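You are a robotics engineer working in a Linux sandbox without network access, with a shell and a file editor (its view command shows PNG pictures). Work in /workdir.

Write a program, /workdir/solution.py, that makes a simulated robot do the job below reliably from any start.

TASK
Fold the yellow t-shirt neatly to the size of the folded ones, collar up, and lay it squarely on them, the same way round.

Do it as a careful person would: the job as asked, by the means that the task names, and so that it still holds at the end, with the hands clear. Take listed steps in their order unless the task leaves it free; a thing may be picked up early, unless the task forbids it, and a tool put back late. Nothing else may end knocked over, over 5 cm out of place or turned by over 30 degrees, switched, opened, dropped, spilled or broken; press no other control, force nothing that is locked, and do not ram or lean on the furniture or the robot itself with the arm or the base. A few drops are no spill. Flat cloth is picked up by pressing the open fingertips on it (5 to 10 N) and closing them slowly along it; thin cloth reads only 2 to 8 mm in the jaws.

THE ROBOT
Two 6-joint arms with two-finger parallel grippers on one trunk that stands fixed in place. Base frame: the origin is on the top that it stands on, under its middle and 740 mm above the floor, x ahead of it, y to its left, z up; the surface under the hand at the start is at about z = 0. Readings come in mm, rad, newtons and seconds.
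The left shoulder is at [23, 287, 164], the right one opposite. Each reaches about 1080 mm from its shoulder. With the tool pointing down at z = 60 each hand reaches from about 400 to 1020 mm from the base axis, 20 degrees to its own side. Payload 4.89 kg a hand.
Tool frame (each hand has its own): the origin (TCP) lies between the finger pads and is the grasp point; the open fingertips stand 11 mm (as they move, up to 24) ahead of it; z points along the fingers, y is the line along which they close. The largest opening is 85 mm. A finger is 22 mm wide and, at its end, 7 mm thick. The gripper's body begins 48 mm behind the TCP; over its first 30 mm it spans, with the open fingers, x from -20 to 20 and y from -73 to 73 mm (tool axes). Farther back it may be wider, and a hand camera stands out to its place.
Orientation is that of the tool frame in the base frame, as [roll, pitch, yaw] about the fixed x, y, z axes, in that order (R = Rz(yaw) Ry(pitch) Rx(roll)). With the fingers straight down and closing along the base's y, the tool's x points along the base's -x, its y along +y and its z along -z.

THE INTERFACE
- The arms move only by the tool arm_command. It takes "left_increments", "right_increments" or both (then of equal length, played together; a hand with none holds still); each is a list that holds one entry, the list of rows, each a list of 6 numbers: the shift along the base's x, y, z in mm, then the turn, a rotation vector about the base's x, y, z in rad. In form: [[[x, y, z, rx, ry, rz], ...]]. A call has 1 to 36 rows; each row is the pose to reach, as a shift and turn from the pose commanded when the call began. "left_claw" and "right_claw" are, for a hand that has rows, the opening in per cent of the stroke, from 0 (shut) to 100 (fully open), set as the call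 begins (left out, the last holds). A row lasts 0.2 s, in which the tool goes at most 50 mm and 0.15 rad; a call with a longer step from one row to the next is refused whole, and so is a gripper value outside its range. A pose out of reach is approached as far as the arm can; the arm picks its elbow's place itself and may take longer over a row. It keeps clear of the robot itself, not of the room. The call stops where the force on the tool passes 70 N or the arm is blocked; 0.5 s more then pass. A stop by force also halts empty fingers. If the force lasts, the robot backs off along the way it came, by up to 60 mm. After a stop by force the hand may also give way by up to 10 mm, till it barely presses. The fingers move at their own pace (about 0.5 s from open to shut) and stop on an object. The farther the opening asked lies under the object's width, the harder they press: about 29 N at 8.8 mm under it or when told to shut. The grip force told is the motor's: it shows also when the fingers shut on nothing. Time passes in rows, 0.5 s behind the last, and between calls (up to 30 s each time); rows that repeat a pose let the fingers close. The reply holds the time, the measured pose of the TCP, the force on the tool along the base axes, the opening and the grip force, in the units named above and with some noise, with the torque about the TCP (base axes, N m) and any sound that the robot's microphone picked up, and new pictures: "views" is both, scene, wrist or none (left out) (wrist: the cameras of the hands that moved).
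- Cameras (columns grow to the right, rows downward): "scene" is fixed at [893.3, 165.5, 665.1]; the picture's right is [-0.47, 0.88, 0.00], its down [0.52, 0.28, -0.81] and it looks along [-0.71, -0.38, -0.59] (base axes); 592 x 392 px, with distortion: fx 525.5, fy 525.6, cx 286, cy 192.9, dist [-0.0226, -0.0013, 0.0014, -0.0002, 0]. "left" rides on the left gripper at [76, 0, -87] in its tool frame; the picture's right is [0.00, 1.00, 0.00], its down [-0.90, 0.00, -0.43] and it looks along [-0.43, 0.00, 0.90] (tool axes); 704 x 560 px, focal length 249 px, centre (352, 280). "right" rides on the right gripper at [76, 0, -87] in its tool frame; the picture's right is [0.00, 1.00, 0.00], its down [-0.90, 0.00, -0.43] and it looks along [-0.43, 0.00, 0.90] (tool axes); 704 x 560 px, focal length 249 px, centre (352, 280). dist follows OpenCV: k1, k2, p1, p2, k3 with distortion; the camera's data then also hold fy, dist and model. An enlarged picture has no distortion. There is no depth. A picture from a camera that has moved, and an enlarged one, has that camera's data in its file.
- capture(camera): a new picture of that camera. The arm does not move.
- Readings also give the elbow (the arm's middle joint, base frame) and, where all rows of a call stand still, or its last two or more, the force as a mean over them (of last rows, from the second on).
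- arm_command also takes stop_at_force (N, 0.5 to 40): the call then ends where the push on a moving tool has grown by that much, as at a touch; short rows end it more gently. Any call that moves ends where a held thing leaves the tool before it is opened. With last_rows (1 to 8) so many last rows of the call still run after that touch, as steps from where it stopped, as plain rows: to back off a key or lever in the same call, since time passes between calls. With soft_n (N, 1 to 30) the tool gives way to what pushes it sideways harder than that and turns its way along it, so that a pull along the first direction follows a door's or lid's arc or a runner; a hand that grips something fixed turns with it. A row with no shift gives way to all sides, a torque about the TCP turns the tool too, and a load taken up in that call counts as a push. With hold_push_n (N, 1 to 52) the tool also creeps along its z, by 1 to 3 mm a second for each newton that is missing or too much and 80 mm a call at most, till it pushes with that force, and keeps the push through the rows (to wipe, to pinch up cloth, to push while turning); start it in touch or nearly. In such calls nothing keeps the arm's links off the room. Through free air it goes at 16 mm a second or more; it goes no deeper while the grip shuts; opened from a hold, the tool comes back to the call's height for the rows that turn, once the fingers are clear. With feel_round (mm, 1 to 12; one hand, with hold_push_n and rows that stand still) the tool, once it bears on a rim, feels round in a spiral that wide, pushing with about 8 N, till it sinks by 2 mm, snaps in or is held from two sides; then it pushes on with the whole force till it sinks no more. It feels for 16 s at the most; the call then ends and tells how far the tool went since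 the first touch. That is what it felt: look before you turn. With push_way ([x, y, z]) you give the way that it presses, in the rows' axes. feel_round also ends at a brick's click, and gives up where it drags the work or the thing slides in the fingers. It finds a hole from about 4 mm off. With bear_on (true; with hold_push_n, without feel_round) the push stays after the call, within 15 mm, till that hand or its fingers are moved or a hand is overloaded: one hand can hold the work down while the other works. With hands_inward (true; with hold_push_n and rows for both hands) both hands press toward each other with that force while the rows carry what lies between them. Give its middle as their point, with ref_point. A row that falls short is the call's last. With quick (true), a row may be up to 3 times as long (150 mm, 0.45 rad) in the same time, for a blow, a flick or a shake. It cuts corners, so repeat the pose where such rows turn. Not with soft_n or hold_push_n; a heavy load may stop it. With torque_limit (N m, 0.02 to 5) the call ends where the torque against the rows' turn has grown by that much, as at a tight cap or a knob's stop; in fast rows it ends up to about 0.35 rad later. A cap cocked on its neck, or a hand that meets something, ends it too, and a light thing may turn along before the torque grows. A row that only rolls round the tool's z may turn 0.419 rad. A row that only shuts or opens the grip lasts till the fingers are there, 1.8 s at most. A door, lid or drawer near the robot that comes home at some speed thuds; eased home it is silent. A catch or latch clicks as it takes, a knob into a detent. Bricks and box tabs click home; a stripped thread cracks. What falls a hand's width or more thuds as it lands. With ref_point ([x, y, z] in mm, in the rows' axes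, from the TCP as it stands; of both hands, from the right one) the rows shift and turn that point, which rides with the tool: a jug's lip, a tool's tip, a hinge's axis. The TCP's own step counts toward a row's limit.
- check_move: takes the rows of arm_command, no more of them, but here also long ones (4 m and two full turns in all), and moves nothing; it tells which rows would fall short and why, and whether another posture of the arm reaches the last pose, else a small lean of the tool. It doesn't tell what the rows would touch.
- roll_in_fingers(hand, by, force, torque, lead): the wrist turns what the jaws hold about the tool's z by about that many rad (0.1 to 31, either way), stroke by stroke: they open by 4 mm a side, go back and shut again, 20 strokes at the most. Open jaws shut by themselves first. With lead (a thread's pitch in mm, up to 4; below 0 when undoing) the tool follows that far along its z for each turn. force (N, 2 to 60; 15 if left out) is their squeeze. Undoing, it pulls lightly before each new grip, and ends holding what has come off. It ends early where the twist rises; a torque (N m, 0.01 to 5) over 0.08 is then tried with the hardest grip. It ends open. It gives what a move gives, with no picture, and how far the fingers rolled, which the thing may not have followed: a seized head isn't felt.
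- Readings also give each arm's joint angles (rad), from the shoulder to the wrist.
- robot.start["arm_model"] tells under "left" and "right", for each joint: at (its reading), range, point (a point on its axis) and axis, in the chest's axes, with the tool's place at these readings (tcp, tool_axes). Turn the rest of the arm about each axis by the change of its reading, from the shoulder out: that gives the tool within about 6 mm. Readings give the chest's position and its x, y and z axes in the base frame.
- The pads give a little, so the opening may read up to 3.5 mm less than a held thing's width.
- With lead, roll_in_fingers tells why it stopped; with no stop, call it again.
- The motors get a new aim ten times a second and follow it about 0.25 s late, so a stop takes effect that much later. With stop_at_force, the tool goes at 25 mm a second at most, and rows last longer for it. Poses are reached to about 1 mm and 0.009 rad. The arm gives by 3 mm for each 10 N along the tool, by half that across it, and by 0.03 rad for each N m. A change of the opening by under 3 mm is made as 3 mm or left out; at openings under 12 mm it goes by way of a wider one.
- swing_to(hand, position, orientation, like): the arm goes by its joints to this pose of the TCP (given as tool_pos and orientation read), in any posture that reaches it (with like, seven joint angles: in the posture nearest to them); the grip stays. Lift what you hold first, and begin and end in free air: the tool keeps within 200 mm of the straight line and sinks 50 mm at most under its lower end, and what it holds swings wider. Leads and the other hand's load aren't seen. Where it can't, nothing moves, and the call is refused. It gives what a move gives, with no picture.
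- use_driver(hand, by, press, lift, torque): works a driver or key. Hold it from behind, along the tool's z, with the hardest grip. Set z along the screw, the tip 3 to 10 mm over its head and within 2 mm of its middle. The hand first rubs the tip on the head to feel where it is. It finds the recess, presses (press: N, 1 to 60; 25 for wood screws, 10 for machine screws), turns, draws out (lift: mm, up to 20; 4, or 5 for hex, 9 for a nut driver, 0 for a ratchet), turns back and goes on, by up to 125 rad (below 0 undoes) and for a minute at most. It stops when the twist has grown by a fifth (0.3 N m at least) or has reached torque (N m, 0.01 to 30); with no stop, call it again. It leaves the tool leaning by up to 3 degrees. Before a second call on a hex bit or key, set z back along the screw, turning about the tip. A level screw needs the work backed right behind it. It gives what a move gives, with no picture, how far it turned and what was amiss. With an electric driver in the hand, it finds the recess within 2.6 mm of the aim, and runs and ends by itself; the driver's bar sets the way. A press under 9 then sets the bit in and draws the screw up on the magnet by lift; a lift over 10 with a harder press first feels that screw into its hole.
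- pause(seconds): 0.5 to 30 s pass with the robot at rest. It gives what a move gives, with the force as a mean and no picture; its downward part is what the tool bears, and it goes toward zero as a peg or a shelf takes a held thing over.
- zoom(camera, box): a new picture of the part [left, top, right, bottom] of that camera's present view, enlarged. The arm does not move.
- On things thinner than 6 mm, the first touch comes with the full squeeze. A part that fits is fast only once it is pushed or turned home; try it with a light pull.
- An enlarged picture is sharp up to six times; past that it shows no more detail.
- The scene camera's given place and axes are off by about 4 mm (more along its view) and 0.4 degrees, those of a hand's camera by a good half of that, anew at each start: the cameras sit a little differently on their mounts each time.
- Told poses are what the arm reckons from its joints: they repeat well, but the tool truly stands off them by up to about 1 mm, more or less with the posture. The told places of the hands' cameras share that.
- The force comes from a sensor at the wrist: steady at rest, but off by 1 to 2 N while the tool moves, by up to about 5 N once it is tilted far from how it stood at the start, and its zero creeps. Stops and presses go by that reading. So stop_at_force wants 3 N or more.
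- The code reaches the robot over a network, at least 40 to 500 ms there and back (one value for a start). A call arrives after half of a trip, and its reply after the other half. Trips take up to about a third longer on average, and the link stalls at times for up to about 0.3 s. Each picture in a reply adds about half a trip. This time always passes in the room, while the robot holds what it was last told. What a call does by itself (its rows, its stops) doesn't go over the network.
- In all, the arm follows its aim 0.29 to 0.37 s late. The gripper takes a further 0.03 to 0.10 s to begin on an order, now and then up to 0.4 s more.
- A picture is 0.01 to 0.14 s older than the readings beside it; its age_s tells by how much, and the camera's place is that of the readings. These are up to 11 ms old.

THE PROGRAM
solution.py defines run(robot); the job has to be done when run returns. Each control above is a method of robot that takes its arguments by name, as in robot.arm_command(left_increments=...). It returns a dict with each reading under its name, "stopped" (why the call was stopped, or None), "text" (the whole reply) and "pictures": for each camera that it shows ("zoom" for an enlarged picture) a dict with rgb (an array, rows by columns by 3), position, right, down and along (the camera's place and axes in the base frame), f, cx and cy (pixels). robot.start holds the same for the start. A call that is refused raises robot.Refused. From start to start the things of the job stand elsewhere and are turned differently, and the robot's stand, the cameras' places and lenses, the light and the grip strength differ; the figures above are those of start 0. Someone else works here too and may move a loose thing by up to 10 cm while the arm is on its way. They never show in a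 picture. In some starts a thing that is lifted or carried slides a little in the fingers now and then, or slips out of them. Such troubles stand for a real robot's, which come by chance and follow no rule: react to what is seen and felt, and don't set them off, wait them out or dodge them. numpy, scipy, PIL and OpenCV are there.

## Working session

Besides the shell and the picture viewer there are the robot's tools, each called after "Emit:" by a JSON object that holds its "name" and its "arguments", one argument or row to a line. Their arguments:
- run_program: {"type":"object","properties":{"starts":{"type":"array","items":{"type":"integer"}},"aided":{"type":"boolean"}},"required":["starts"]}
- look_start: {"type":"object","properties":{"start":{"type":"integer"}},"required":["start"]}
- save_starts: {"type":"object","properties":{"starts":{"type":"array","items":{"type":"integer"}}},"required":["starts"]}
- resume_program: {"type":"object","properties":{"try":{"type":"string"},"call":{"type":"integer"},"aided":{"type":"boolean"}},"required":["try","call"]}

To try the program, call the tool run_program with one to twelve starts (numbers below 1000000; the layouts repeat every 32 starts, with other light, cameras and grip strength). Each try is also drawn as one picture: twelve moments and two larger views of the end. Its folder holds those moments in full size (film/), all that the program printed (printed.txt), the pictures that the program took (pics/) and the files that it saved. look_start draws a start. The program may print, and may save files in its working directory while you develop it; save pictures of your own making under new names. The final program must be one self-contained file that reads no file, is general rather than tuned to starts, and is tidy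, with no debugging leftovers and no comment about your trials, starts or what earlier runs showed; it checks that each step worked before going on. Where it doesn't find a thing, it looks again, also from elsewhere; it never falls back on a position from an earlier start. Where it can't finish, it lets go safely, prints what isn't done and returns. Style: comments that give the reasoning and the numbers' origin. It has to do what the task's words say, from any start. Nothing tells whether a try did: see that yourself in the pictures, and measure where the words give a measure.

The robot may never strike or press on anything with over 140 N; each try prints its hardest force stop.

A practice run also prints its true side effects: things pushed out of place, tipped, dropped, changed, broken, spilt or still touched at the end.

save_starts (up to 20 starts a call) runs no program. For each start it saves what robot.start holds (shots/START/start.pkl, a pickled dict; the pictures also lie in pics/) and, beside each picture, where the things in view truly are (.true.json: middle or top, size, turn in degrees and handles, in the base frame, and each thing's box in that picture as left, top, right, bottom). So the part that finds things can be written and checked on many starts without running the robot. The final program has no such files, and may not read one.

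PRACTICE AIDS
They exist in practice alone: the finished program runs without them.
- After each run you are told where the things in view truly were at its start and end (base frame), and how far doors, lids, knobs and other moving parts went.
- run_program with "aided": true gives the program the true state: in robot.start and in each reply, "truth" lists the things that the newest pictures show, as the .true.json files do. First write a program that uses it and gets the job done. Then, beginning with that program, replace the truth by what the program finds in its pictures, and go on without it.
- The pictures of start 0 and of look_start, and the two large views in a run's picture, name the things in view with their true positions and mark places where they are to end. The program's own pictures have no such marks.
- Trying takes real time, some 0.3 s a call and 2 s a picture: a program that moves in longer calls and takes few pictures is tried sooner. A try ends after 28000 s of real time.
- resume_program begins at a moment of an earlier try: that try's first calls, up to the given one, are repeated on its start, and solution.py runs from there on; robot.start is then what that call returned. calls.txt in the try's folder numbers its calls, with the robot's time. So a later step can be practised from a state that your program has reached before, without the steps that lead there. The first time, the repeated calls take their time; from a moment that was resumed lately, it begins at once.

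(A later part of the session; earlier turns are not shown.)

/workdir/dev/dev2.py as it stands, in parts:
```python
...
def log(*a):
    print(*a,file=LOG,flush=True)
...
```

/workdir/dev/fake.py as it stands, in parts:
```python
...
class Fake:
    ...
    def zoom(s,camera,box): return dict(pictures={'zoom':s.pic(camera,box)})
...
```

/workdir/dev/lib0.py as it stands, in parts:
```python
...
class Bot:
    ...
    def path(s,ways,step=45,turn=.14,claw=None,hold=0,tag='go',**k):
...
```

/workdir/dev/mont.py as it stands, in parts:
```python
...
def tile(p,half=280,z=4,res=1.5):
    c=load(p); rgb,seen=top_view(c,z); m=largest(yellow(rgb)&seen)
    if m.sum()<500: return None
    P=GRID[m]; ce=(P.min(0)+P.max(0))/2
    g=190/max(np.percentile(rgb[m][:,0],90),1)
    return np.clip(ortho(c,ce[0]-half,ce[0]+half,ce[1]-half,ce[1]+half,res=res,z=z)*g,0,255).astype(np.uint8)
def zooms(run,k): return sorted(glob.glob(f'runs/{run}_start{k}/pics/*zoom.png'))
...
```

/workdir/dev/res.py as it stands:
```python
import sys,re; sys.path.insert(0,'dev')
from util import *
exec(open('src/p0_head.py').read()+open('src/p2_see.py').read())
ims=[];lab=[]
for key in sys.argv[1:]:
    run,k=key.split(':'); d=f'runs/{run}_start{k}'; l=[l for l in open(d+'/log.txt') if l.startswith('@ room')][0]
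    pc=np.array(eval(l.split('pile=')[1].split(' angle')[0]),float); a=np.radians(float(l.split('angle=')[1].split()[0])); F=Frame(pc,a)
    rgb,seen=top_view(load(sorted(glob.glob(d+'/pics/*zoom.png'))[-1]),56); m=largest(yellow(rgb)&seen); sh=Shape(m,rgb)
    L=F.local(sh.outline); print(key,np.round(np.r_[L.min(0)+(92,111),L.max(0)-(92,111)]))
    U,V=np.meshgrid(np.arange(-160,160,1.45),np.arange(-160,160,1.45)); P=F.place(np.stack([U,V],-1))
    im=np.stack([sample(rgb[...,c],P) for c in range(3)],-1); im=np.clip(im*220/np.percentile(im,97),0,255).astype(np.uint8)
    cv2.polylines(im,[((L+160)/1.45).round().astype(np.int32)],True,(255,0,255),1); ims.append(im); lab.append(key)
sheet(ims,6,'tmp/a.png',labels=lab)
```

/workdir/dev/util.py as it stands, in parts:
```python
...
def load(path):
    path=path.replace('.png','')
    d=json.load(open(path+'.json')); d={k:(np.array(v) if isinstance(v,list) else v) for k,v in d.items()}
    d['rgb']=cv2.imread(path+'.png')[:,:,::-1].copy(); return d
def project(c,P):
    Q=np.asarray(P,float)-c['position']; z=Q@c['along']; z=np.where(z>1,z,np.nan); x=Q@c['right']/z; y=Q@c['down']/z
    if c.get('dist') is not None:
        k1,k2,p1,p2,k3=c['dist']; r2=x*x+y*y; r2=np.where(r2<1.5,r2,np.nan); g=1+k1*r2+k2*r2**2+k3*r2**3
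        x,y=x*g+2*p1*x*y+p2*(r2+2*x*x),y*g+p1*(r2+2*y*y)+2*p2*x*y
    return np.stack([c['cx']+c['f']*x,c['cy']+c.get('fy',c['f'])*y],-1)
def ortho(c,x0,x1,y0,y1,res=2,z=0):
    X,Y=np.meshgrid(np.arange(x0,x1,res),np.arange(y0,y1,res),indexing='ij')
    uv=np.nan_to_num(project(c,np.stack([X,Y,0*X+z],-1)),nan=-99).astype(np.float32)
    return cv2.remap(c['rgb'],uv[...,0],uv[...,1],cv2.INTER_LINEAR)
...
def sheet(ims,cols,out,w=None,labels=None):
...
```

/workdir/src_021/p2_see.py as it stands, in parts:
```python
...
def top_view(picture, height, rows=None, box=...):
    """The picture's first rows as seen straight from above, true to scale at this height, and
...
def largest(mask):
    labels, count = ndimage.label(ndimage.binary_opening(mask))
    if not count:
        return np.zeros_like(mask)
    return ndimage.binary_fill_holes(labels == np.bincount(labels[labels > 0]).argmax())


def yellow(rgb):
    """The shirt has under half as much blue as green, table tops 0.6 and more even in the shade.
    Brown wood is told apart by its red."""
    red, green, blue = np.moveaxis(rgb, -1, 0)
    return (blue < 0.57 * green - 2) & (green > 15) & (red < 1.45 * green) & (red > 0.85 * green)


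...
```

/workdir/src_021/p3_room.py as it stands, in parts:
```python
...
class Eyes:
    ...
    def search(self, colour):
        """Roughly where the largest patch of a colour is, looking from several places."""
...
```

Emit:
{"name": "run_program", "arguments": {
  "starts": [13,19,7,24,28,22,1,4,9,18,0,29]
}}

```text
start 13: the program ran to its end; ended at 269 s after 83 calls; force stops 0; side effects: none; picture: runs/022_start13/film.png
truly, at the start (base frame, mm): yellow t-shirt middle [302.0, -30.0, 26.0], its own corners (two of the hem, then the upper outer ends) [[283.0, -30.0, 1.0], [334.0, -73.0, 1.0], [366.0, -100.0, 5.0], [215.0, 18.0, 1.0]], the middle of its top edge [340.0, -139.0, 1.0], 24% lying open; folded teal t-shirt middle [372.0, 292.0, 31.0], turned 96.0 degrees; folded blue t-shirt middle [360.0, 284.0, 10.0], turned 93.0 degrees
truly, at the end (base frame, mm): yellow t-shirt middle [385.0, 303.0, 55.0], its own corners (two of the hem, then the upper outer ends) [[320.0, 215.0, 57.0], [299.0, 351.0, 45.0], [336.0, 281.0, 47.0], [329.0, 332.0, 58.0]], the middle of its top edge [268.0, 302.0, 43.0], 30% lying open

start 19: the program ran to its end; ended at 212 s after 77 calls; force stops 0; side effects: none; picture: runs/022_start19/film.png
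truly, at the start (base frame, mm): yellow t-shirt middle [310.0, -84.0, 26.0], its own corners (two of the hem, then the upper outer ends) [[293.0, -74.0, 1.0], [317.0, -137.0, 1.0], [332.0, -176.0, 5.0], [258.0, 0.0, 1.0]], the middle of its top edge [289.0, -197.0, 1.0], 24% lying open; folded teal t-shirt middle [371.0, 338.0, 31.0], turned 80.0 degrees; folded blue t-shirt middle [361.0, 340.0, 10.0], turned 77.0 degrees
truly, at the end (base frame, mm): yellow t-shirt middle [384.0, 342.0, 56.0], its own corners (two of the hem, then the upper outer ends) [[321.0, 281.0, 45.0], [313.0, 419.0, 51.0], [338.0, 324.0, 58.0], [340.0, 389.0, 64.0]], the middle of its top edge [272.0, 381.0, 43.0], 30% lying open

start 7: the program ran to its end; ended at 217 s after 76 calls; force stops 0; side effects: none; picture: runs/022_start7/film.png
truly, at the start (base frame, mm): yellow t-shirt middle [360.0, -27.0, 26.0], its own corners (two of the hem, then the upper outer ends) [[342.0, -25.0, 1.0], [388.0, -73.0, 1.0], [417.0, -103.0, 5.0], [279.0, 30.0, 1.0]], the middle of its top edge [386.0, -139.0, 1.0], 24% lying open; folded teal t-shirt middle [412.0, 228.0, 31.0], turned 98.0 degrees; folded blue t-shirt middle [400.0, 218.0, 10.0], turned 96.0 degrees
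truly, at the end (base frame, mm): yellow t-shirt middle [417.0, 240.0, 53.0], its own corners (two of the hem, then the upper outer ends) [[369.0, 134.0, 54.0], [352.0, 298.0, 45.0], [335.0, 287.0, 43.0], [352.0, 245.0, 50.0]], the middle of its top edge [297.0, 246.0, 43.0], 35% lying open

start 24: the program ran to its end; ended at 181 s after 55 calls; force stops 0; side effects: none; picture: runs/022_start24/film.png
truly, at the start (base frame, mm): yellow t-shirt middle [211.0, -81.0, 26.0], its own corners (two of the hem, then the upper outer ends) [[192.0, -77.0, 1.0], [234.0, -129.0, 1.0], [260.0, -162.0, 5.0], [135.0, -17.0, 1.0]], the middle of its top edge [226.0, -195.0, 1.0], 24% lying open; folded teal t-shirt middle [365.0, 287.0, 31.0], turned 92.0 degrees; folded blue t-shirt middle [355.0, 282.0, 10.0], turned 89.0 degrees
truly, at the end (base frame, mm): yellow t-shirt middle [273.0, -163.0, 6.0], its own corners (two of the hem, then the upper outer ends) [[172.0, 57.0, 3.0], [463.0, -7.0, 2.0], [477.0, -317.0, 1.0], [40.0, -192.0, 1.0]], the middle of its top edge [280.0, -158.0, 2.0], 70% lying open; folded teal t-shirt middle [365.0, 287.0, 31.0], turned 92.0 degrees; folded blue t-shirt middle [355.0, 282.0, 10.0], turned 89.0 degrees
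not done: the shirt does not come to lie flat

start 28: the program ran to its end; ended at 236 s after 76 calls; force stops 0; side effects: none; picture: runs/022_start28/film.png
truly, at the start (base frame, mm): yellow t-shirt middle [242.0, 11.0, 26.0], its own corners (two of the hem, then the upper outer ends) [[225.0, 17.0, 1.0], [260.0, -40.0, 1.0], [282.0, -75.0, 5.0], [175.0, 83.0, 1.0]], the middle of its top edge [245.0, -104.0, 1.0], 24% lying open; folded teal t-shirt middle [352.0, 281.0, 31.0], turned 95.0 degrees; folded blue t-shirt middle [340.0, 274.0, 10.0], turned 93.0 degrees
truly, at the end (base frame, mm): yellow t-shirt middle [390.0, 283.0, 58.0], its own corners (two of the hem, then the upper outer ends) [[279.0, 239.0, 58.0], [268.0, 301.0, 59.0], [387.0, 233.0, 59.0], [387.0, 347.0, 52.0]], the middle of its top edge [282.0, 284.0, 74.0], 23% lying open

start 22: the program ran to its end; ended at 165 s after 55 calls; force stops 0; side effects: none; picture: runs/022_start22/film.png
truly, at the start (base frame, mm): yellow t-shirt middle [299.0, 90.0, 26.0], its own corners (two of the hem, then the upper outer ends) [[281.0, 95.0, 1.0], [321.0, 41.0, 1.0], [346.0, 8.0, 5.0], [226.0, 157.0, 1.0]], the middle of its top edge [311.0, -24.0, 1.0], 24% lying open; folded teal t-shirt middle [313.0, 344.0, 31.0], turned 94.0 degrees; folded blue t-shirt middle [301.0, 338.0, 10.0], turned 91.0 degrees
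truly, at the end (base frame, mm): yellow t-shirt middle [288.0, -72.0, 6.0], its own corners (two of the hem, then the upper outer ends) [[99.0, 77.0, 2.0], [382.0, 162.0, 12.0], [539.0, -127.0, 1.0], [93.0, -236.0, 1.0]], the middle of its top edge [293.0, -99.0, 2.0], 73% lying open; folded teal t-shirt middle [313.0, 344.0, 31.0], turned 94.0 degrees; folded blue t-shirt middle [301.0, 338.0, 10.0], turned 91.0 degrees
not done: the shirt does not come to lie flat

start 1: the program ran to its end; ended at 287 s after 87 calls; force stops 0; side effects: none; picture: runs/022_start1/film.png
truly, at the start (base frame, mm): yellow t-shirt middle [243.0, 7.0, 26.0], its own corners (two of the hem, then the upper outer ends) [[224.0, 6.0, 1.0], [279.0, -32.0, 1.0], [314.0, -55.0, 5.0], [152.0, 46.0, 1.0]], the middle of its top edge [292.0, -97.0, 1.0], 24% lying open; folded teal t-shirt middle [338.0, 373.0, 31.0], turned 104.0 degrees; folded blue t-shirt middle [328.0, 360.0, 10.0], turned 101.0 degrees
truly, at the end (base frame, mm): yellow t-shirt middle [363.0, 385.0, 55.0], its own corners (two of the hem, then the upper outer ends) [[312.0, 306.0, 43.0], [275.0, 409.0, 47.0], [311.0, 358.0, 43.0], [316.0, 410.0, 65.0]], the middle of its top edge [247.0, 349.0, 43.0], 29% lying open

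start 4: the program ran to its end; ended at 183 s after 55 calls; force stops 0; side effects: none; picture: runs/022_start4/film.png
truly, at the start (base frame, mm): yellow t-shirt middle [236.0, -14.0, 26.0], its own corners (two of the hem, then the upper outer ends) [[217.0, -10.0, 1.0], [259.0, -62.0, 1.0], [286.0, -95.0, 5.0], [160.0, 49.0, 1.0]], the middle of its top edge [252.0, -128.0, 1.0], 24% lying open
truly, at the end (base frame, mm): yellow t-shirt middle [260.0, -25.0, 7.0], its own corners (two of the hem, then the upper outer ends) [[459.0, 122.0, 2.0], [460.0, -176.0, 10.0], [157.0, -255.0, 1.0], [195.0, 180.0, 9.0]], the middle of its top edge [217.0, -15.0, 2.0], 73% lying open; folded teal t-shirt middle [283.0, 356.0, 31.0], turned 72.0 degrees; folded blue t-shirt middle [273.0, 354.0, 10.0], turned 69.0 degrees
not done: the shirt does not come to lie flat

start 9: the program ran to its end; ended at 242 s after 76 calls; force stops 0; side effects: none; picture: runs/022_start9/film.png
truly, at the start (base frame, mm): yellow t-shirt middle [309.0, -103.0, 26.0], its own corners (two of the hem, then the upper outer ends) [[291.0, -100.0, 1.0], [334.0, -151.0, 1.0], [361.0, -183.0, 5.0], [232.0, -42.0, 1.0]], the middle of its top edge [329.0, -217.0, 1.0], 24% lying open
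truly, at the end (base frame, mm): yellow t-shirt middle [289.0, 285.0, 62.0], its own corners (two of the hem, then the upper outer ends) [[220.0, 190.0, 53.0], [197.0, 285.0, 55.0], [282.0, 240.0, 51.0], [243.0, 305.0, 78.0]], the middle of its top edge [192.0, 258.0, 84.0], 25% lying open

start 18: the program ran to its end; ended at 95 s after 29 calls; force stops 0; side effects: child tee is still touched; picture: runs/022_start18/film.png
truly, at the start (base frame, mm): yellow t-shirt middle [296.0, 27.0, 26.0], its own corners (two of the hem, then the upper outer ends) [[277.0, 25.0, 1.0], [332.0, -13.0, 1.0], [366.0, -37.0, 5.0], [205.0, 67.0, 1.0]], the middle of its top edge [343.0, -78.0, 1.0], 24% lying open; folded teal t-shirt middle [321.0, 408.0, 31.0], turned 108.0 degrees
truly, at the end (base frame, mm): yellow t-shirt middle [189.0, 211.0, 210.0], its own corners (two of the hem, then the upper outer ends) [[84.0, 123.0, 6.0], [226.0, 305.0, 27.0], [373.0, 319.0, 302.0], [44.0, 61.0, 325.0]], the middle of its top edge [225.0, 168.0, 258.0], 22% lying open; folded teal t-shirt middle [321.0, 408.0, 31.0], turned 108.0 degrees; folded blue t-shirt middle [312.0, 398.0, 10.0], turned 105.0 degrees
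EXC Refused('the controller broke the call off; the robot may have moved')

start 0: the program ran to its end; ended at 248 s after 76 calls; force stops 0; side effects: none; picture: runs/022_start0/film.png
truly, at the start (base frame, mm): yellow t-shirt middle [361.0, -59.0, 26.0], its own corners (two of the hem, then the upper outer ends) [[344.0, -52.0, 1.0], [374.0, -111.0, 1.0], [393.0, -149.0, 5.0], [300.0, 18.0, 1.0]], the middle of its top edge [353.0, -174.0, 1.0], 24% lying open; folded teal t-shirt middle [279.0, 293.0, 31.0], turned 122.0 degrees; folded blue t-shirt middle [274.0, 288.0, 10.0], turned 120.0 degrees
truly, at the end (base frame, mm): yellow t-shirt middle [292.0, 306.0, 60.0], its own corners (two of the hem, then the upper outer ends) [[226.0, 212.0, 56.0], [189.0, 303.0, 53.0], [282.0, 262.0, 66.0], [240.0, 337.0, 62.0]], the middle of its top edge [203.0, 254.0, 43.0], 25% lying open

start 29: the program ran to its end; ended at 228 s after 76 calls; force stops 0; side effects: none; picture: runs/022_start29/film.png
truly, at the start (base frame, mm): yellow t-shirt middle [301.0, 23.0, 26.0], its own corners (two of the hem, then the upper outer ends) [[282.0, 27.0, 1.0], [324.0, -25.0, 1.0], [350.0, -58.0, 5.0], [225.0, 87.0, 1.0]], the middle of its top edge [317.0, -91.0, 1.0], 24% lying open; folded teal t-shirt middle [306.0, 251.0, 31.0], turned 101.0 degrees; folded blue t-shirt middle [295.0, 239.0, 10.0], turned 99.0 degrees
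truly, at the end (base frame, mm): yellow t-shirt middle [327.0, 256.0, 62.0], its own corners (two of the hem, then the upper outer ends) [[243.0, 224.0, 52.0], [222.0, 251.0, 61.0], [341.0, 215.0, 61.0], [318.0, 284.0, 70.0]], the middle of its top edge [203.0, 259.0, 60.0], 22% lying open
```

```bash
cd /workdir; python3 dev/res.py 022:13 022:19 022:7 022:1 022:28 022:9 022:0 022:29; for k in 13 19 7 1 28 9 0 29 24 22 4 18; do echo "== $k"; grep -h "^@ \(lay\|spread\|strip\|package\|result\|trouble\|ends\)" runs/022_start$k/log.txt | sed 's/ cpu=.*//; s/score=[-0-9.]* //' | cut -c3-150; done
```

```text
022:13 [-6. -3. 26. 13.]
022:19 [-14.  -8.  22.   5.]
022:7 [-20. -14.  45.   6.]
022:1 [-2. -0. 17. 20.]
022:28 [ 7. 23. -5. 16.]
022:9 [-1.  6.  4.  3.]
022:0 [11.  2. 10.  2.]
022:29 [ 5.  3. -2.  4.]
== 13
spread area=34360.0 misfit=10.8 print=0.0 at=[310, -144] angle=64.8
ends cost=0.0 twists=[0, 0]
lay cost=0.4 fold=None angle=90.0 at=[345, -213]
spread area=112272.0 misfit=0.8 print=0.0 at=[482, 14] angle=222.9
lay cost=0.7 fold=0.8 angle=105.0 at=[346, -266]
spread area=140204.0 misfit=1.7 print=0.0 at=[353, -265] angle=106.6
strip length=426.3 widths=[[-87, 86], [-88, 83], [-90, 85], [-86, 87]]
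package v=[[17, 220], [21, 221], [28, 225]] edge=223.7 u=[[-87, 93], [-90, 97], [-88, 93]]
result off=[-4, -1, 25, 11] fill=86.7 print=3088.0
== 19
spread area=33648.0 misfit=237.5 print=0.0 at=[698, 63] angle=37.7
ends cost=0.0 twists=[0, 0]
lay cost=0.4 fold=None angle=90.0 at=[347, -213]
spread area=108096.0 misfit=1.3 print=0.0 at=[484, 14] angle=221.5
lay cost=0.4 fold=0.7 angle=75.0 at=[283, -266]
spread area=141080.0 misfit=1.2 print=0.0 at=[280, -267] angle=73.9
strip length=425.3 widths=[[-83, 83], [-86, 81], [-85, 83], [-85, 85]]
package v=[[21, 223], [23, 224], [23, 225]] edge=223.4 u=[[-90, 86], [-89, 87], [-87, 87]]
result off=[-12, -7, 22, 4] fill=75.6 print=844.0
== 7
spread area=33820.0 misfit=237.3 print=0.0 at=[656, 258] angle=61.4
ends cost=0.0 twists=[0, 0]
lay cost=0.4 fold=None angle=90.0 at=[347, -263]
spread area=115528.0 misfit=1.2 print=0.0 at=[489, -28] angle=223.2
lay cost=1.1 fold=0.7 angle=90.0 at=[306, -373]
spread area=141728.0 misfit=0.9 print=0.0 at=[308, -376] angle=89.4
strip length=426.7 widths=[[-84, 85], [-84, 86], [-85, 91], [-89, 88]]
package v=[[-21, 195], [-10, 187], [-2, 202]] edge=200.2 u=[[-88, 103], [-86, 99], [-84, 96]]
result off=[-19, -10, 44, 4] fill=81.6 print=2908.0
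== 1
spread area=34340.0 misfit=237.1 print=0.0 at=[477, 345] angle=72.0
ends cost=0.3 twists=[0, -35]
lay cost=0.5 fold=None angle=90.0 at=[295, -213]
spread area=108624.0 misfit=3.5 print=0.0 at=[437, 2] angle=218.1
lay cost=0.4 fold=0.9 angle=90.0 at=[254, -298]
spread area=136428.0 misfit=5.4 print=0.0 at=[214, -279] angle=91.3
lay cost=0.7 fold=0.8 angle=90.0 at=[254, -273]
spread area=136324.0 misfit=1.6 print=0.0 at=[260, -267] angle=95.7
strip length=417.9 widths=[[-85, 85], [-88, 76], [-86, 86], [-85, 85]]
package v=[[4, 209], [8, 213], [22, 215]] edge=212.7 u=[[-85, 93], [-89, 90], [-92, 87]]
result off=[-1, 3, 16, 18] fill=86.2 print=3084.0
== 28
spread area=34460.0 misfit=237.6 print=0.0 at=[595, 224] angle=48.8
ends cost=0.0 twists=[0, 0]
lay cost=1.5 fold=None angle=90.0 at=[297, -288]
spread area=115608.0 misfit=1.7 print=0.0 at=[452, -58] angle=219.5
lay cost=0.9 fold=0.6 angle=225.0 at=[420, 40]
spread area=140168.0 misfit=1.0 print=0.0 at=[411, 46] angle=225.4
strip length=429.8 widths=[[-83, 84], [-84, 86], [-80, 89], [-87, 88]]
package v=[[17, 186], [5, 164], [17, 191]] edge=190.4 u=[[-86, 94], [-87, 95], [-83, 93]]
result off=[7, 24, -5, 14] fill=88.7 print=864.0
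== 9
spread area=33808.0 misfit=237.3 print=0.0 at=[623, 165] angle=58.1
ends cost=0.0 twists=[0, 0]
lay cost=0.4 fold=None angle=90.0 at=[347, -213]
spread area=110340.0 misfit=1.0 print=0.0 at=[498, 12] angle=220.4
lay cost=1.1 fold=0.7 angle=90.0 at=[306, -298]
spread area=139608.0 misfit=1.7 print=0.0 at=[310, -300] angle=89.8
strip length=422.8 widths=[[-86, 86], [-89, 82], [-92, 83], [-92, 90]]
package v=[[17, 219], [20, 223], [19, 224]] edge=221.9 u=[[-94, 90], [-93, 89], [-94, 84]]
result off=[2, 8, 4, 2] fill=74.5 print=924.0
== 0
spread area=34288.0 misfit=237.3 print=0.0 at=[730, 127] angle=44.1
ends cost=0.0 twists=[0, 0]
lay cost=0.4 fold=None angle=90.0 at=[349, -213]
spread area=115712.0 misfit=1.5 print=0.0 at=[494, 17] angle=224.3
lay cost=0.9 fold=0.8 angle=105.0 at=[350, -266]
spread area=142244.0 misfit=1.9 print=0.0 at=[356, -267] angle=104.6
strip length=431.4 widths=[[-85, 84], [-85, 87], [-86, 89], [-89, 89]]
package v=[[24, 220], [23, 221], [20, 224]] edge=223.3 u=[[-88, 91], [-90, 95], [-87, 92]]
result off=[10, 3, 10, 1] fill=75.7 print=892.0
== 29
spread area=35048.0 misfit=234.9 print=0.0 at=[342, -32] angle=55.2
ends cost=0.0 twists=[0, 0]
lay cost=0.6 fold=None angle=90.0 at=[345, -213]
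spread area=111960.0 misfit=0.8 print=0.0 at=[475, 12] angle=223.6
lay cost=0.9 fold=0.7 angle=90.0 at=[304, -323]
spread area=142648.0 misfit=2.3 print=0.0 at=[303, -329] angle=87.8
strip length=432.2 widths=[[-88, 88], [-87, 85], [-84, 87], [-80, 80]]
package v=[[-21, 197], [-17, 183], [-11, 201]] edge=199.8 u=[[-90, 84], [-91, 86], [-88, 84]]
result off=[5, 5, -3, 2] fill=74.6 print=880.0
== 24
spread area=34080.0 misfit=236.9 print=0.0 at=[541, 166] angle=54.8
ends cost=0.7 twists=[0, -35]
lay cost=1.2 fold=None angle=90.0 at=[299, -288]
spread area=109056.0 misfit=4.4 print=0.0 at=[459, -93] angle=214.8
lay cost=0.7 fold=0.5 angle=90.0 at=[258, -298]
spread area=113536.0 misfit=3.8 print=0.0 at=[330, -233] angle=99.3
lay cost=0.6 fold=0.5 angle=75.0 at=[233, -316]
spread area=103500.0 misfit=4.1 print=0.0 at=[269, -263] angle=76.0
lay cost=0.3 fold=0.5 angle=75.0 at=[233, -341]
trouble why=the shirt does not come to lie flat
== 22
spread area=34992.0 misfit=235.1 print=0.0 at=[342, 40] angle=53.2
ends cost=0.0 twists=[0, 0]
lay cost=0.4 fold=None angle=90.0 at=[347, -213]
spread area=110980.0 misfit=1.5 print=0.0 at=[474, 16] angle=220.9
lay cost=0.1 fold=0.5 angle=240.0 at=[404, 171]
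spread area=121872.0 misfit=5.0 print=0.0 at=[379, 130] angle=249.1
lay cost=0.4 fold=0.5 angle=240.0 at=[404, 146]
spread area=107364.0 misfit=3.9 print=0.0 at=[357, 102] angle=241.1
lay cost=0.4 fold=0.5 angle=105.0 at=[348, -241]
trouble why=the shirt does not come to lie flat
== 4
spread area=33608.0 misfit=237.5 print=0.0 at=[565, 242] angle=55.7
ends cost=0.0 twists=[0, 0]
lay cost=0.4 fold=None angle=90.0 at=[301, -213]
spread area=109780.0 misfit=1.2 print=0.0 at=[460, 13] angle=219.3
lay cost=0.4 fold=0.7 angle=90.0 at=[260, -273]
spread area=127976.0 misfit=3.3 print=0.0 at=[291, -255] angle=97.6
lay cost=0.8 fold=0.6 angle=0.0 at=[81, 0]
spread area=109888.0 misfit=4.0 print=0.0 at=[138, -18] angle=356.3
lay cost=0.4 fold=0.8 angle=0.0 at=[81, -25]
trouble why=the shirt does not come to lie flat
== 18
spread area=34344.0 misfit=237.5 print=0.0 at=[528, 367] angle=72.5
ends cost=0.0 twists=[0, 0]
lay cost=0.4 fold=None angle=90.0 at=[343, -213]
spread area=109264.0 misfit=1.4 print=0.0 at=[469, 20] angle=223.2
lay cost=0.3 fold=0.4 angle=120.0 at=[400, -171]
```

View /workdir/tmp/a.png

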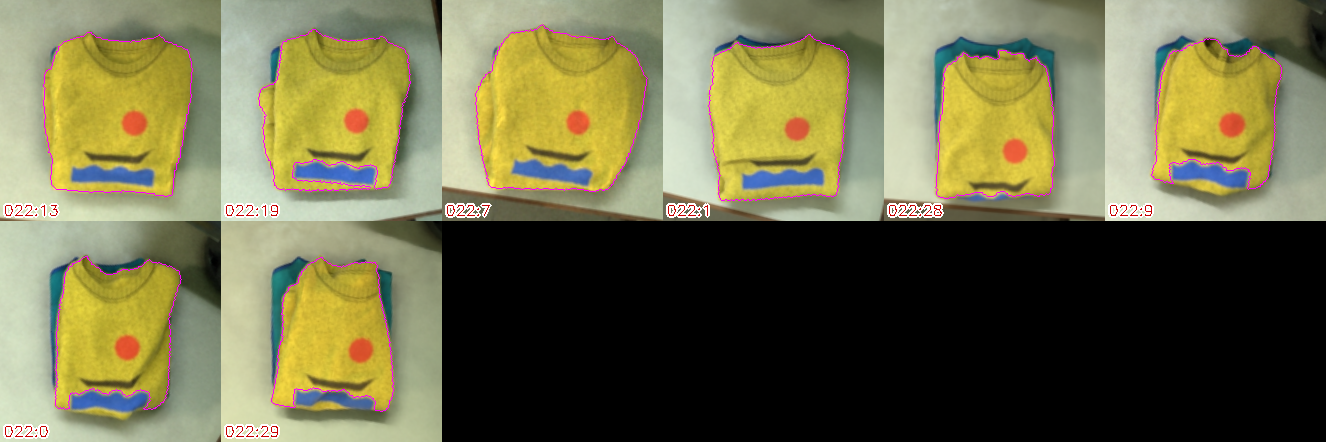

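```bash
cd /workdir; ls runs/022_start9/film runs/022_start9/pics | head -60; python3 - <<'EOF'
import sys; sys.path.insert(0,'dev')
from util import *
ims=[];lab=[]
for k in (13,19,7,1,28,9,0,29):
    p=sorted(glob.glob(f'runs/022_start{k}/pics/*zoom.png'))[-1]; c=load(p)
    l=[l for l in open(f'runs/022_start{k}/log.txt') if l.startswith('@ room')][0]; pc=np.array(eval(l.split('pile=')[1].split(' angle')[0]),float)
    im=ortho(c,pc[0]-150,pc[0]+150,pc[1]-150,pc[1]+150,res=0.9,z=56); ims.append(np.clip(im*(220/np.percentile(im,97)),0,255).astype(np.uint8)); lab.append(str(k))
sheet(ims,4,'tmp/a.png',labels=lab)
EOF
```

```text
runs/022_start9/film:
00_0s.png
01_20s.png
02_43s.png
03_59s.png
04_93s.png
05_114s.png
06_128s.png
07_159s.png
08_181s.png
09_202s.png
10_231s.png
11_242s.png

runs/022_start9/pics:
000_left.json
000_left.png
000_right.json
000_right.png
000_scene.json
000_scene.png
002_left.json
002_left.png
003_right.json
003_right.png
006_zoom.json
006_zoom.png
009_left.json
009_left.png
010_right.json
010_right.png
012_zoom.json
012_zoom.png
015_zoom.json
015_zoom.png
017_zoom.json
017_zoom.png
032_zoom.json
032_zoom.png
047_zoom.json
047_zoom.png
059_zoom.json
059_zoom.png
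070_zoom.json
070_zoom.png
072_zoom.json
072_zoom.png
085_zoom.json
085_zoom.png
092_left.json
092_left.png
092_scene.json
092_scene.png
093_left.json
093_left.png
093_scene.json
093_scene.png
094_left.json
094_left.png
094_scene.json
```

View /workdir/tmp/a.png

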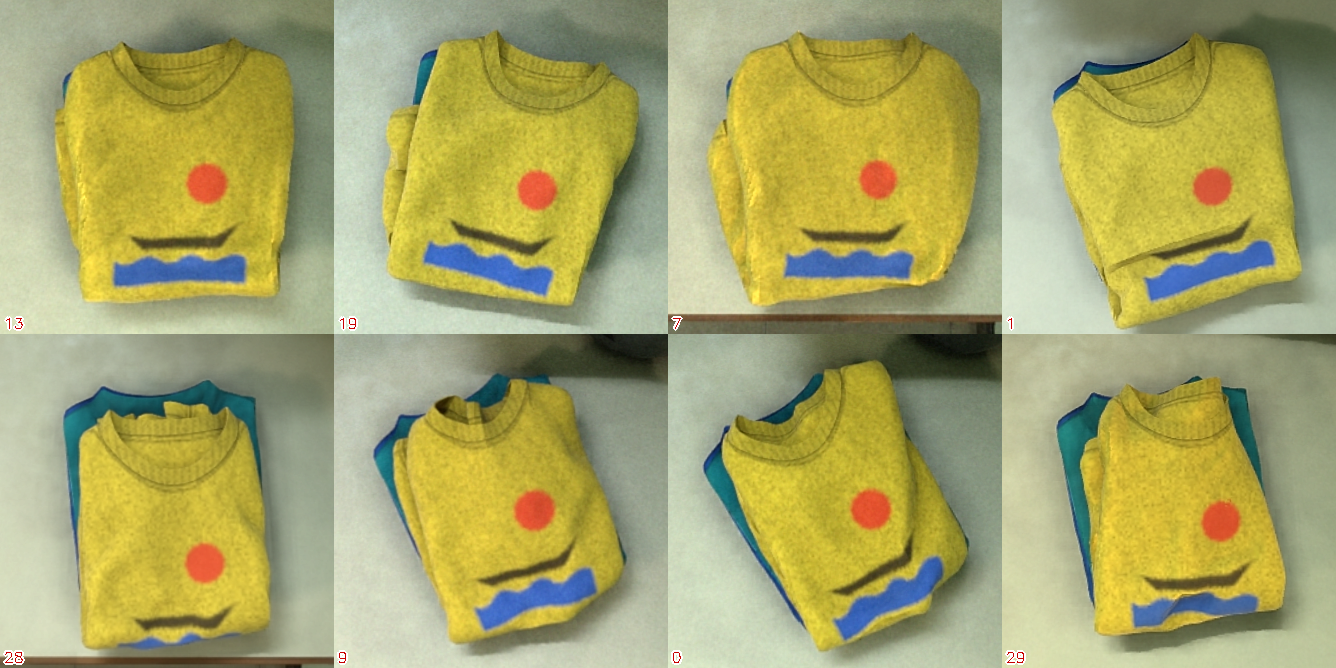

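```bash
cd /workdir; python3 dev/mont.py 022 22,4,24,1 4,5,6,7 w=250 half=300; tail -22 runs/022_start18/log.txt | cut -c1-200 | grep -v "File\|\^\|~"
```

```text
    self.carry_on(plan.part(3, 4))
    stopped = self.hands.move(ways, **options)
    try: return _mv(self,ways,*a,**k)
    stopped = self.command(rows, opening, **options)
    self.reply = self.robot.arm_command(**options)
    t=time.time(); r=f(**a); s.n+=1
Refused: the controller broke the call off; the robot may have moved
```

View /workdir/tmp/a.png

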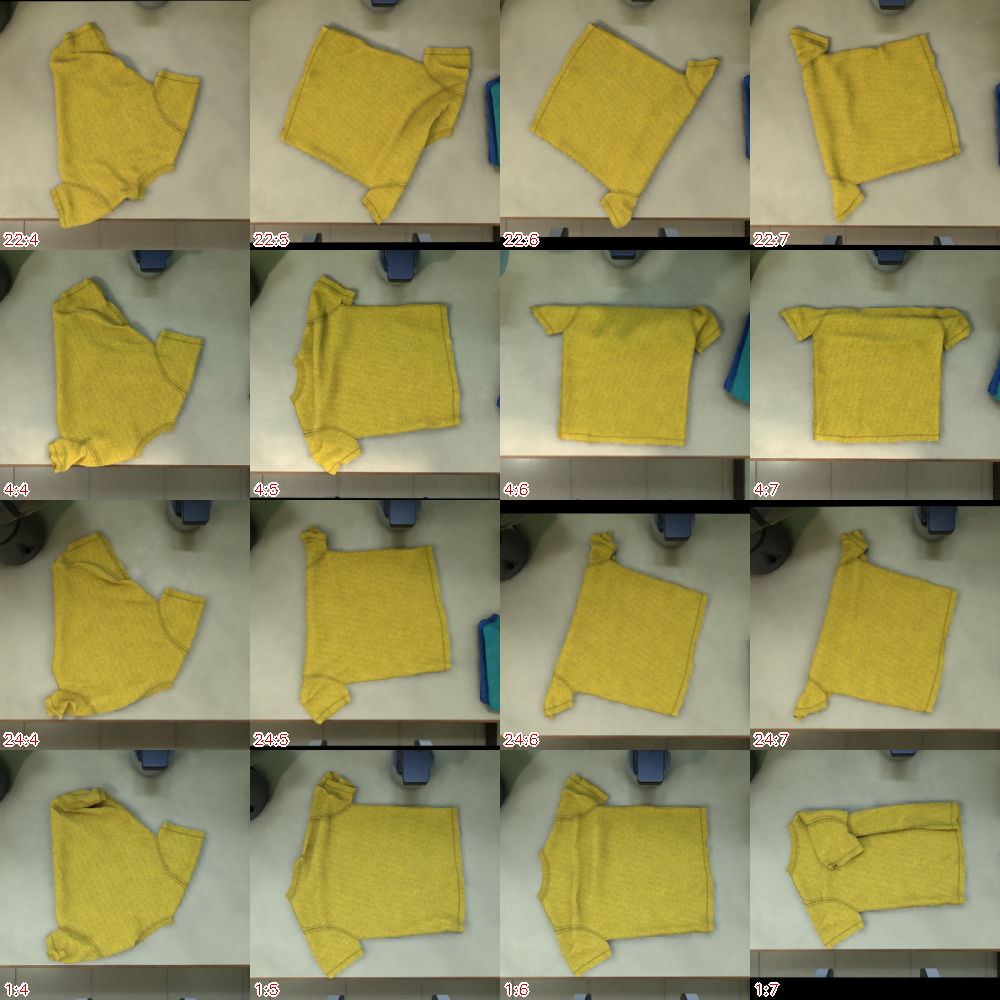

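```bash
cd /workdir; for d in runs/009_* runs/010_* runs/013_* runs/014_* runs/015_* runs/017_* runs/020_* runs/021_*; do [ -f $d/log.txt ] || continue; echo "${d:5} $(head -1 $d/log.txt | grep -o "'\(shoulder\|sh[a-z_]*\|droop\|op2[a-z_]*\)': [^']*" | tr '\n' ' ' | cut -c1-50) $(grep -h '^@ spread' $d/log.txt | sed 's/.*area=\([0-9]*\)[0-9][0-9][0-9]\.0.*misfit=\([0-9.]*\).*/\1:\2/' | cut -c1-20 | tail -n +2 | tr '\n' ' ')"; done | cut -c1-130; sed -n '/@ lay cost=0.1/,/@ spread/p' runs/022_start22/log.txt | cut -c1-170; grep -B4 Traceback runs/022_start18/log.txt | cut -c1-170; tail -3 runs/022_start18/calls.txt | cut -c1-300
```

```text
009_start102  
009_start108  
009_start12  
009_start134  
009_start140  
009_start166  
009_start172  
009_start38  
009_start44  
009_start6  
009_start70  
009_start76  
010_start102  
010_start108  
010_start12  
010_start134  
010_start140  
010_start166  
010_start172  
010_start38  
010_start44  
010_start6  
010_start70  
010_start76  
013_start102  
013_start108  
013_start12  
013_start134  
013_start140  
013_start166  
013_start172  
013_start38  
013_start44  
013_start6  
013_start70  
013_start76  
014_start102 'short': 5,   
014_start108 'short': 5,   
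014_start12 'short': 5,   
014_start134 'short': 5,   
014_start140 'short': 5,   
014_start166 'short': 5,   102:4.4 
014_start172 'short': 5,   
014_start38 'short': 5,   
014_start44 'short': 5,   
014_start6 'short': 5,   
014_start70 'short': 5,   
014_start76 'short': 5,   108:5.0 
015_start0 'short': 5,   115:0.8 134:1.1 
015_start1 'short': 0,   113:2.1 140:0.9 
015_start13 'short': 5,   116:1.2 141:0.8 
015_start15 'short': 5,   109:1.1 134:1.9 
015_start19 'short': 12,   110:1.0 135:1.5 
015_start22 'short': 5,   109:1.2 137:1.2 
015_start24 'short': 5,   111:7.0 97:6.6 
015_start25 'short': 5,   110:1.0 136:2.4 
015_start29 'short': 5,   115:1.0 136:1.7 
015_start4 'short': 5,   110:1.2 132:0.9 
015_start7 'short': 5,   111:1.5 136:0.9 
015_start9 'short': 5,   112:1.0 132:0.8 
017_start0 'shoulder': 165,  'short': 5,   117:0.8 138:1.7 
017_start1 'shoulder': 180,  'short': 5,   106:4.7 
017_start13 'shoulder': 165,  'short': 5,   114:0.8 136:0.8 
017_start15 'shoulder': 180,  'short': 5,   114:1.0 139:1.0 
017_start19 'shoulder': 195,  'short': 5,   110:1.0 141:1.2 
017_start21 'shoulder': 180,  'short': 5,   108:1.7 135:3.4 
017_start24 'shoulder': 180,  'short': 5,   96:6.4 107:3.6 
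017_start26 'shoulder': 150,  'short': 5,   110:1.6 136:1.0 
017_start29 'shoulder': 195,  'short': 5,   115:1.0 138:1.9 
017_start7 'shoulder': 195,  'short': 5,   112:1.0 134:1.4 
017_start8 'shoulder': 180,  'short': 5,   113:0.7 135:3.3 
017_start9 'shoulder': 195,  'short': 5,   115:1.3 137:1.8 
020_start0 'shoulder': 195,  'short': 5,   114:0.7 138:1.9 
020_start1 'shoulder': 195,  'short': 5,   109:3.7 132:2.1 
020_start12 'shoulder': 195,  'short': 5,   115:0.8 142:1.6 
020_start13 'shoulder': 195,  'short': 5,   115:0.6 142:1.4 
020_start19 'shoulder': 195,  'short': 5,   111:1.2 141:1.9 
020_start21 'shoulder': 195,  'short': 5,   114:1.3 144:1.1 
020_start24 'shoulder': 195,  'short': 5,   106:4.1 114:4.0 113:3.9 109:3.7 
020_start26 'shoulder': 195,  'short': 5,   110:1.1 141:2.0 
020_start29 'shoulder': 195,  'short': 5,   112:0.9 137:1.6 
020_start31 'shoulder': 195,  'short': 5,   112:0.9 142:1.0 
020_start6 'shoulder': 195,  'short': 5,   112:1.0 125:4.2 135:3.5 118:4.2 
020_start9 'shoulder': 195,  'short': 5,   112:0.8 137:1.2 
021_start0 'shoulder': 195,  'droop': 80,  'short': 18,   113:1.1 133:1.8 
021_start1 'shoulder': 195,  'droop': 80,  'short': 18,   112:1.9 137:1.0 
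021_start13 'shoulder': 195,  'droop': 80,  'short': 18,   116:1.0 142:1.3 
021_start18 'shoulder': 195,  'droop': 0,  'short': 18,   113:1.0 142:1.1 
021_start19 'shoulder': 195,  'droop': 0,  'short': 18,   109:1.1 139:1.7 
021_start22 'shoulder': 195,  'droop': 80,  'short': 18,   110:1.7 138:1.5 
021_start24 'shoulder': 195,  'droop': 80,  'short': 18,   103:3.9 124:3.1 122:4.8 
021_start29 'shoulder': 195,  'droop': 80,  'short': 18,   113:0.9 135:1.7 
021_start31 'shoulder': 195,  'droop': 80,  'short': 18,   113:1.3 137:1.8 
021_start6 'shoulder': 195,  'droop': 80,  'short': 18,   112:1.1 140:2.2 
021_start7 'shoulder': 195,  'droop': 80,  'short': 18,   112:0.9 111:0.9 111:0.7 
021_start9 'shoulder': 195,  'droop': 80,  'short': 18,   113:1.2 121:1.7 124:1.1 
@ lay cost=0.1 fold=0.5 angle=240.0 at=[404, 171] cpu=25
  #25 arm_ 19r {'claw': 47} real 38/818 t 76.1 | l [278, 91, 100] F[0, 0, 0] o40.0 | r [545, -208, 99] F[-1, 0, 0] o40.3 
  #26 arm_ 2r {'claw': 35} real 10/828 t 77.3 | l [277, 91, 40] F[0, 0, 0] o29.6 | r [544, -208, 40] F[0, 0, 1] o30.4 
  #27 arm_ 3r {} real 40/868 t 78.6 | l [278, 91, 27] F[0, 0, 0] o29.9 | r [544, -207, 28] F[0, 0, 0] o30.4 
  #28 arm_ 1r {'hold_push_n': 7, 'claw': 0} real 256/1124 t 84.4 | l [278, 90, 26] F[0, 0, 8] o3.1 | r [545, -207, 26] F[0, 1, 7] o3.1 
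  #29 arm_ 14r {} real 144/1268 t 88.2 | l [10, -114, 369] F[1, 0, -1] o2.9 | r [354, -314, 370] F[0, 1, -1] o2.9 
  #30 arm_ 1r {'stop_at_force': 3} real 23/1291 t 89.2 | l [8, -113, 369] F[1, -1, -1] o2.9 | r [358, -316, 369] F[0, 1, 0] o2.9 
  #31 arm_ 16r {} real 142/1433 t 93.1 | l [193, 199, 34] F[0, 0, 0] o2.9 | r [536, 1, 34] F[-1, 0, 0] o2.9 
  #32 arm_ 1r {'claw': 31} real 33/1467 t 94.3 | l [193, 199, 34] F[0, -1, 0] o25.5 | r [536, 1, 34] F[-1, 0, 0] o26.0 
  #33 arm_ 22r {'claw': 47} real 28/1494 t 99.6 | l [450, 340, 354] F[0, 0, -1] o39.5 | r [351, -36, 524] F[0, 0, 0] o40.0 
  #34 zoom 0r {'camera': 'right'} real 3/1498 t None 
@ spread score=282.6 area=121872.0 misfit=5.0 print=0.0 at=[379, 130] angle=249.1 cpu=26
  #25 arm_ 11r {'claw': 47} real 9/1251 t 79.4 | l [269, 89, 100] F[0, 0, 0] o40.0 | r [548, -178, 101] F[0, 0, 0] o40.5 
  #26 arm_ 2r {'claw': 35} real 10/1261 t 80.8 | l [270, 90, 41] F[0, 1, 0] o29.9 | r [549, -178, 40] F[0, 0, 0] o30.4 
  #27 arm_ 3r {} real 41/1302 t 82.3 | l [270, 90, 27] F[1, -1, 1] o29.9 | r [549, -179, 28] F[0, 0, 1] o30.4 
  #28 arm_ 1r {'hold_push_n': 7, 'claw': 0} real 253/1555 t 88.3 | l [270, 89, 27] F[2, -1, 6] o3.5 | r [549, -178, 27] F[0, 0, 7] o4.4 
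Traceback (most recent call last):
26 80.8 s arm_command
27 82.3 s arm_command
28 88.3 s arm_command
```

```bash
cd /workdir; python3 - <<'EOF'
import sys; sys.path.insert(0,'dev'); sys.argv=['x']
from mont import *
ims=[];lab=[]
for run,k in [('015',k) for k in (0,1,13,15,19,22,25,29,4,7,9,24)]+[('017',k) for k in (26,0,13,15,21,8)]:
    ps=zooms(run,k)
    ts=[t for t in (tile(p,290,4,1.5) for p in ps[:8]) ]
    areas=[]
    for p in ps[:8]:
        rgb,seen=top_view(load(p),4); areas.append(largest(yellow(rgb)&seen).sum()*4)
    i=[i for i,a in enumerate(areas) if a>90000][1]; ims.append(ts[i]); lab.append(f'{run}:{k}')
sheet(ims,6,'tmp/a.png',w=230,labels=lab)
EOF
```

```text
(no output)
```

View /workdir/tmp/a.png

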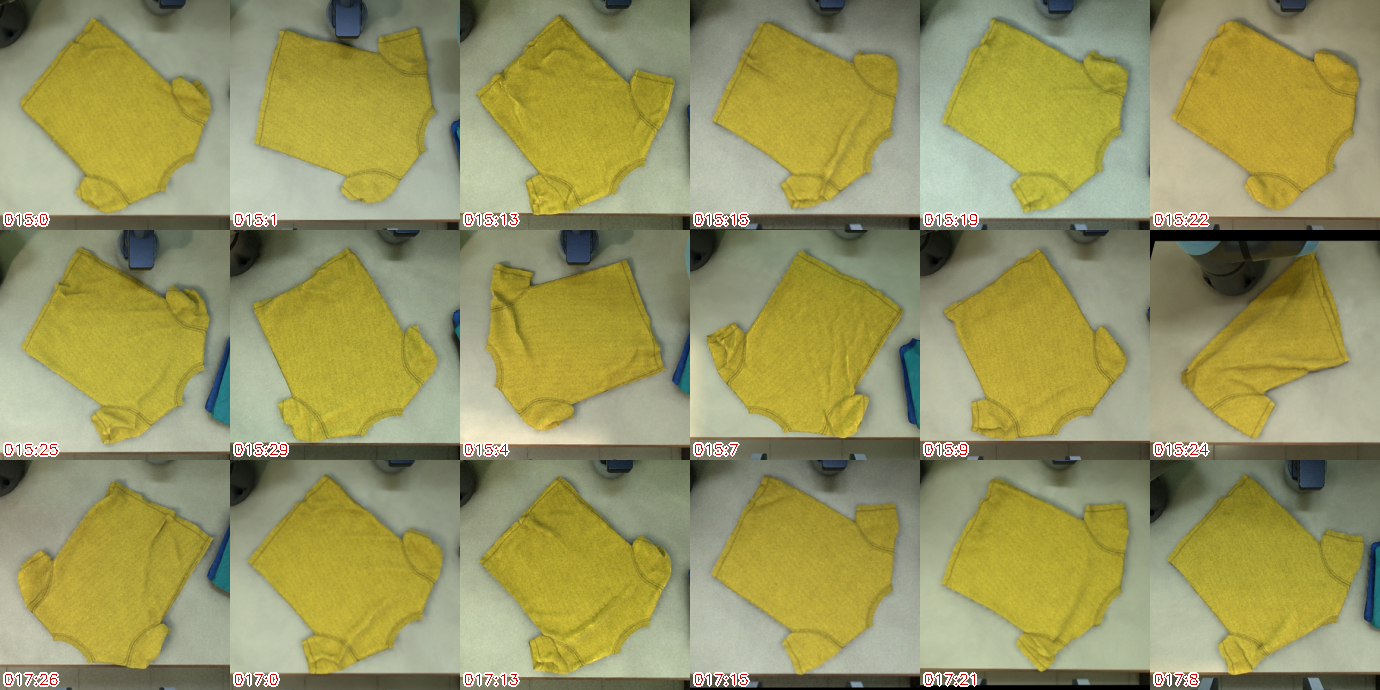

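```bash
cd /workdir; python3 - <<'EOF'
import glob,re,sys; sys.path.insert(0,'dev')
from util import *
from PIL import Image
ims=[];lab=[]
for d in sorted(glob.glob('runs/02[02]_start*')):
    L=open(d+'/log.txt').read().splitlines()
    idx=[i for i,l in enumerate(L) if l.startswith('@ lay')]
    for n,i in enumerate(idx[1:]):
        calls=[l for l in L[i+1:i+12] if l.startswith('  #')]
        j=[m for m,l in enumerate(calls) if "'stop_at_force': 3" in l]
        if not j or j[0]+1>=len(calls): continue
        t0,t1=(float(re.search(r' t ([0-9.]+)',calls[j[0]+m]).group(1)) for m in (0,1))
        for f in sorted(glob.glob(d+'/film/*.png')):
            t=float(re.search(r'_(\d+)s',f).group(1))
            if t0-1.5<=t<=t1-0.5 and n==0: print(d,f[-10:],t0,t1); ims.append(np.array(Image.open(f).convert('RGB'))); lab.append(f'{d[5:]} {t-t0:.1f}/{t1-t0:.1f}')
print(ims[0].shape)
sheet(ims[:6],3,'tmp/a.png',w=520,labels=lab)
EOF
```

```text
runs/020_start0 05_77s.png 77.0 81.3
runs/020_start1 05_78s.png 77.5 81.8
runs/020_start24 05_91s.png 91.2 95.5
runs/020_start29 05_77s.png 77.3 81.4
runs/020_start9 05_79s.png 79.3 83.7
runs/022_start0 5_108s.png 109.4 113.8
runs/022_start28 5_110s.png 109.7 113.9
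runs/022_start4 06_88s.png 89.5 93.7
(400, 640, 3)
```

View /workdir/tmp/a.png

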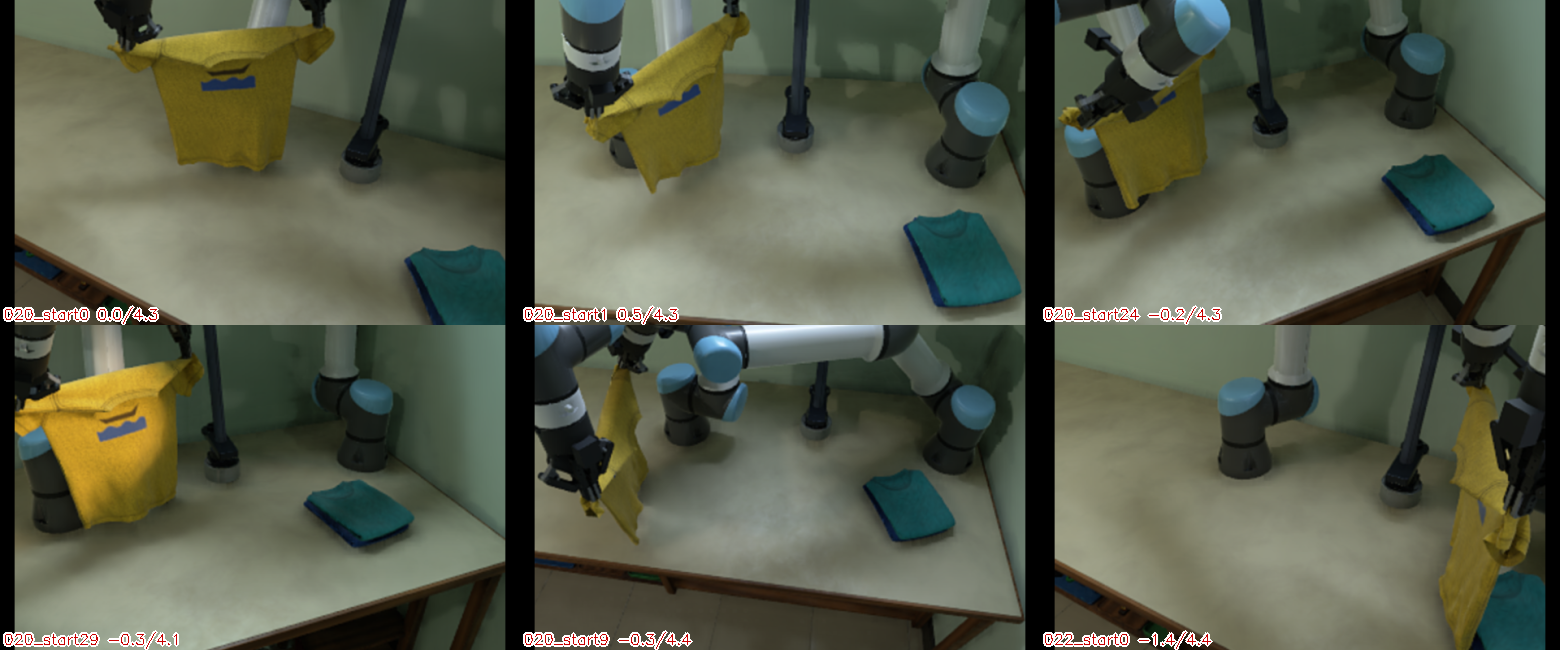

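```bash
cd /workdir; python3 - <<'EOF'
import glob,re,sys; sys.path.insert(0,'dev')
from util import *
ims=[];lab=[]
for k in (13,1,7,9,0,28):
    ps=sorted(glob.glob(f'runs/022_start{k}/pics/*scene.png'))[1:]
    l=[l for l in open(f'runs/022_start{k}/log.txt') if l.startswith('@ room')][0]; pc=np.array(eval(l.split('pile=')[1].split(' angle')[0]),float)
    for n,p in enumerate(ps[:3]):
        c=load(p); uv=project(c,np.array([[pc[0]-40+40*n,pc[1],170-45*n]]))[0].astype(int); im=np.pad(c['rgb'],((150,150),(150,150),(0,0)))
        im=im[uv[1]+150-115:uv[1]+150+115,uv[0]+150-115:uv[0]+150+115]; ims.append(np.clip(im*(230/np.percentile(im,99)),0,255).astype(np.uint8)); lab.append(f'{k}:{n}')
sheet(ims,6,'tmp/a.png',w=260,labels=lab)
EOF
```

```text
(no output)
```

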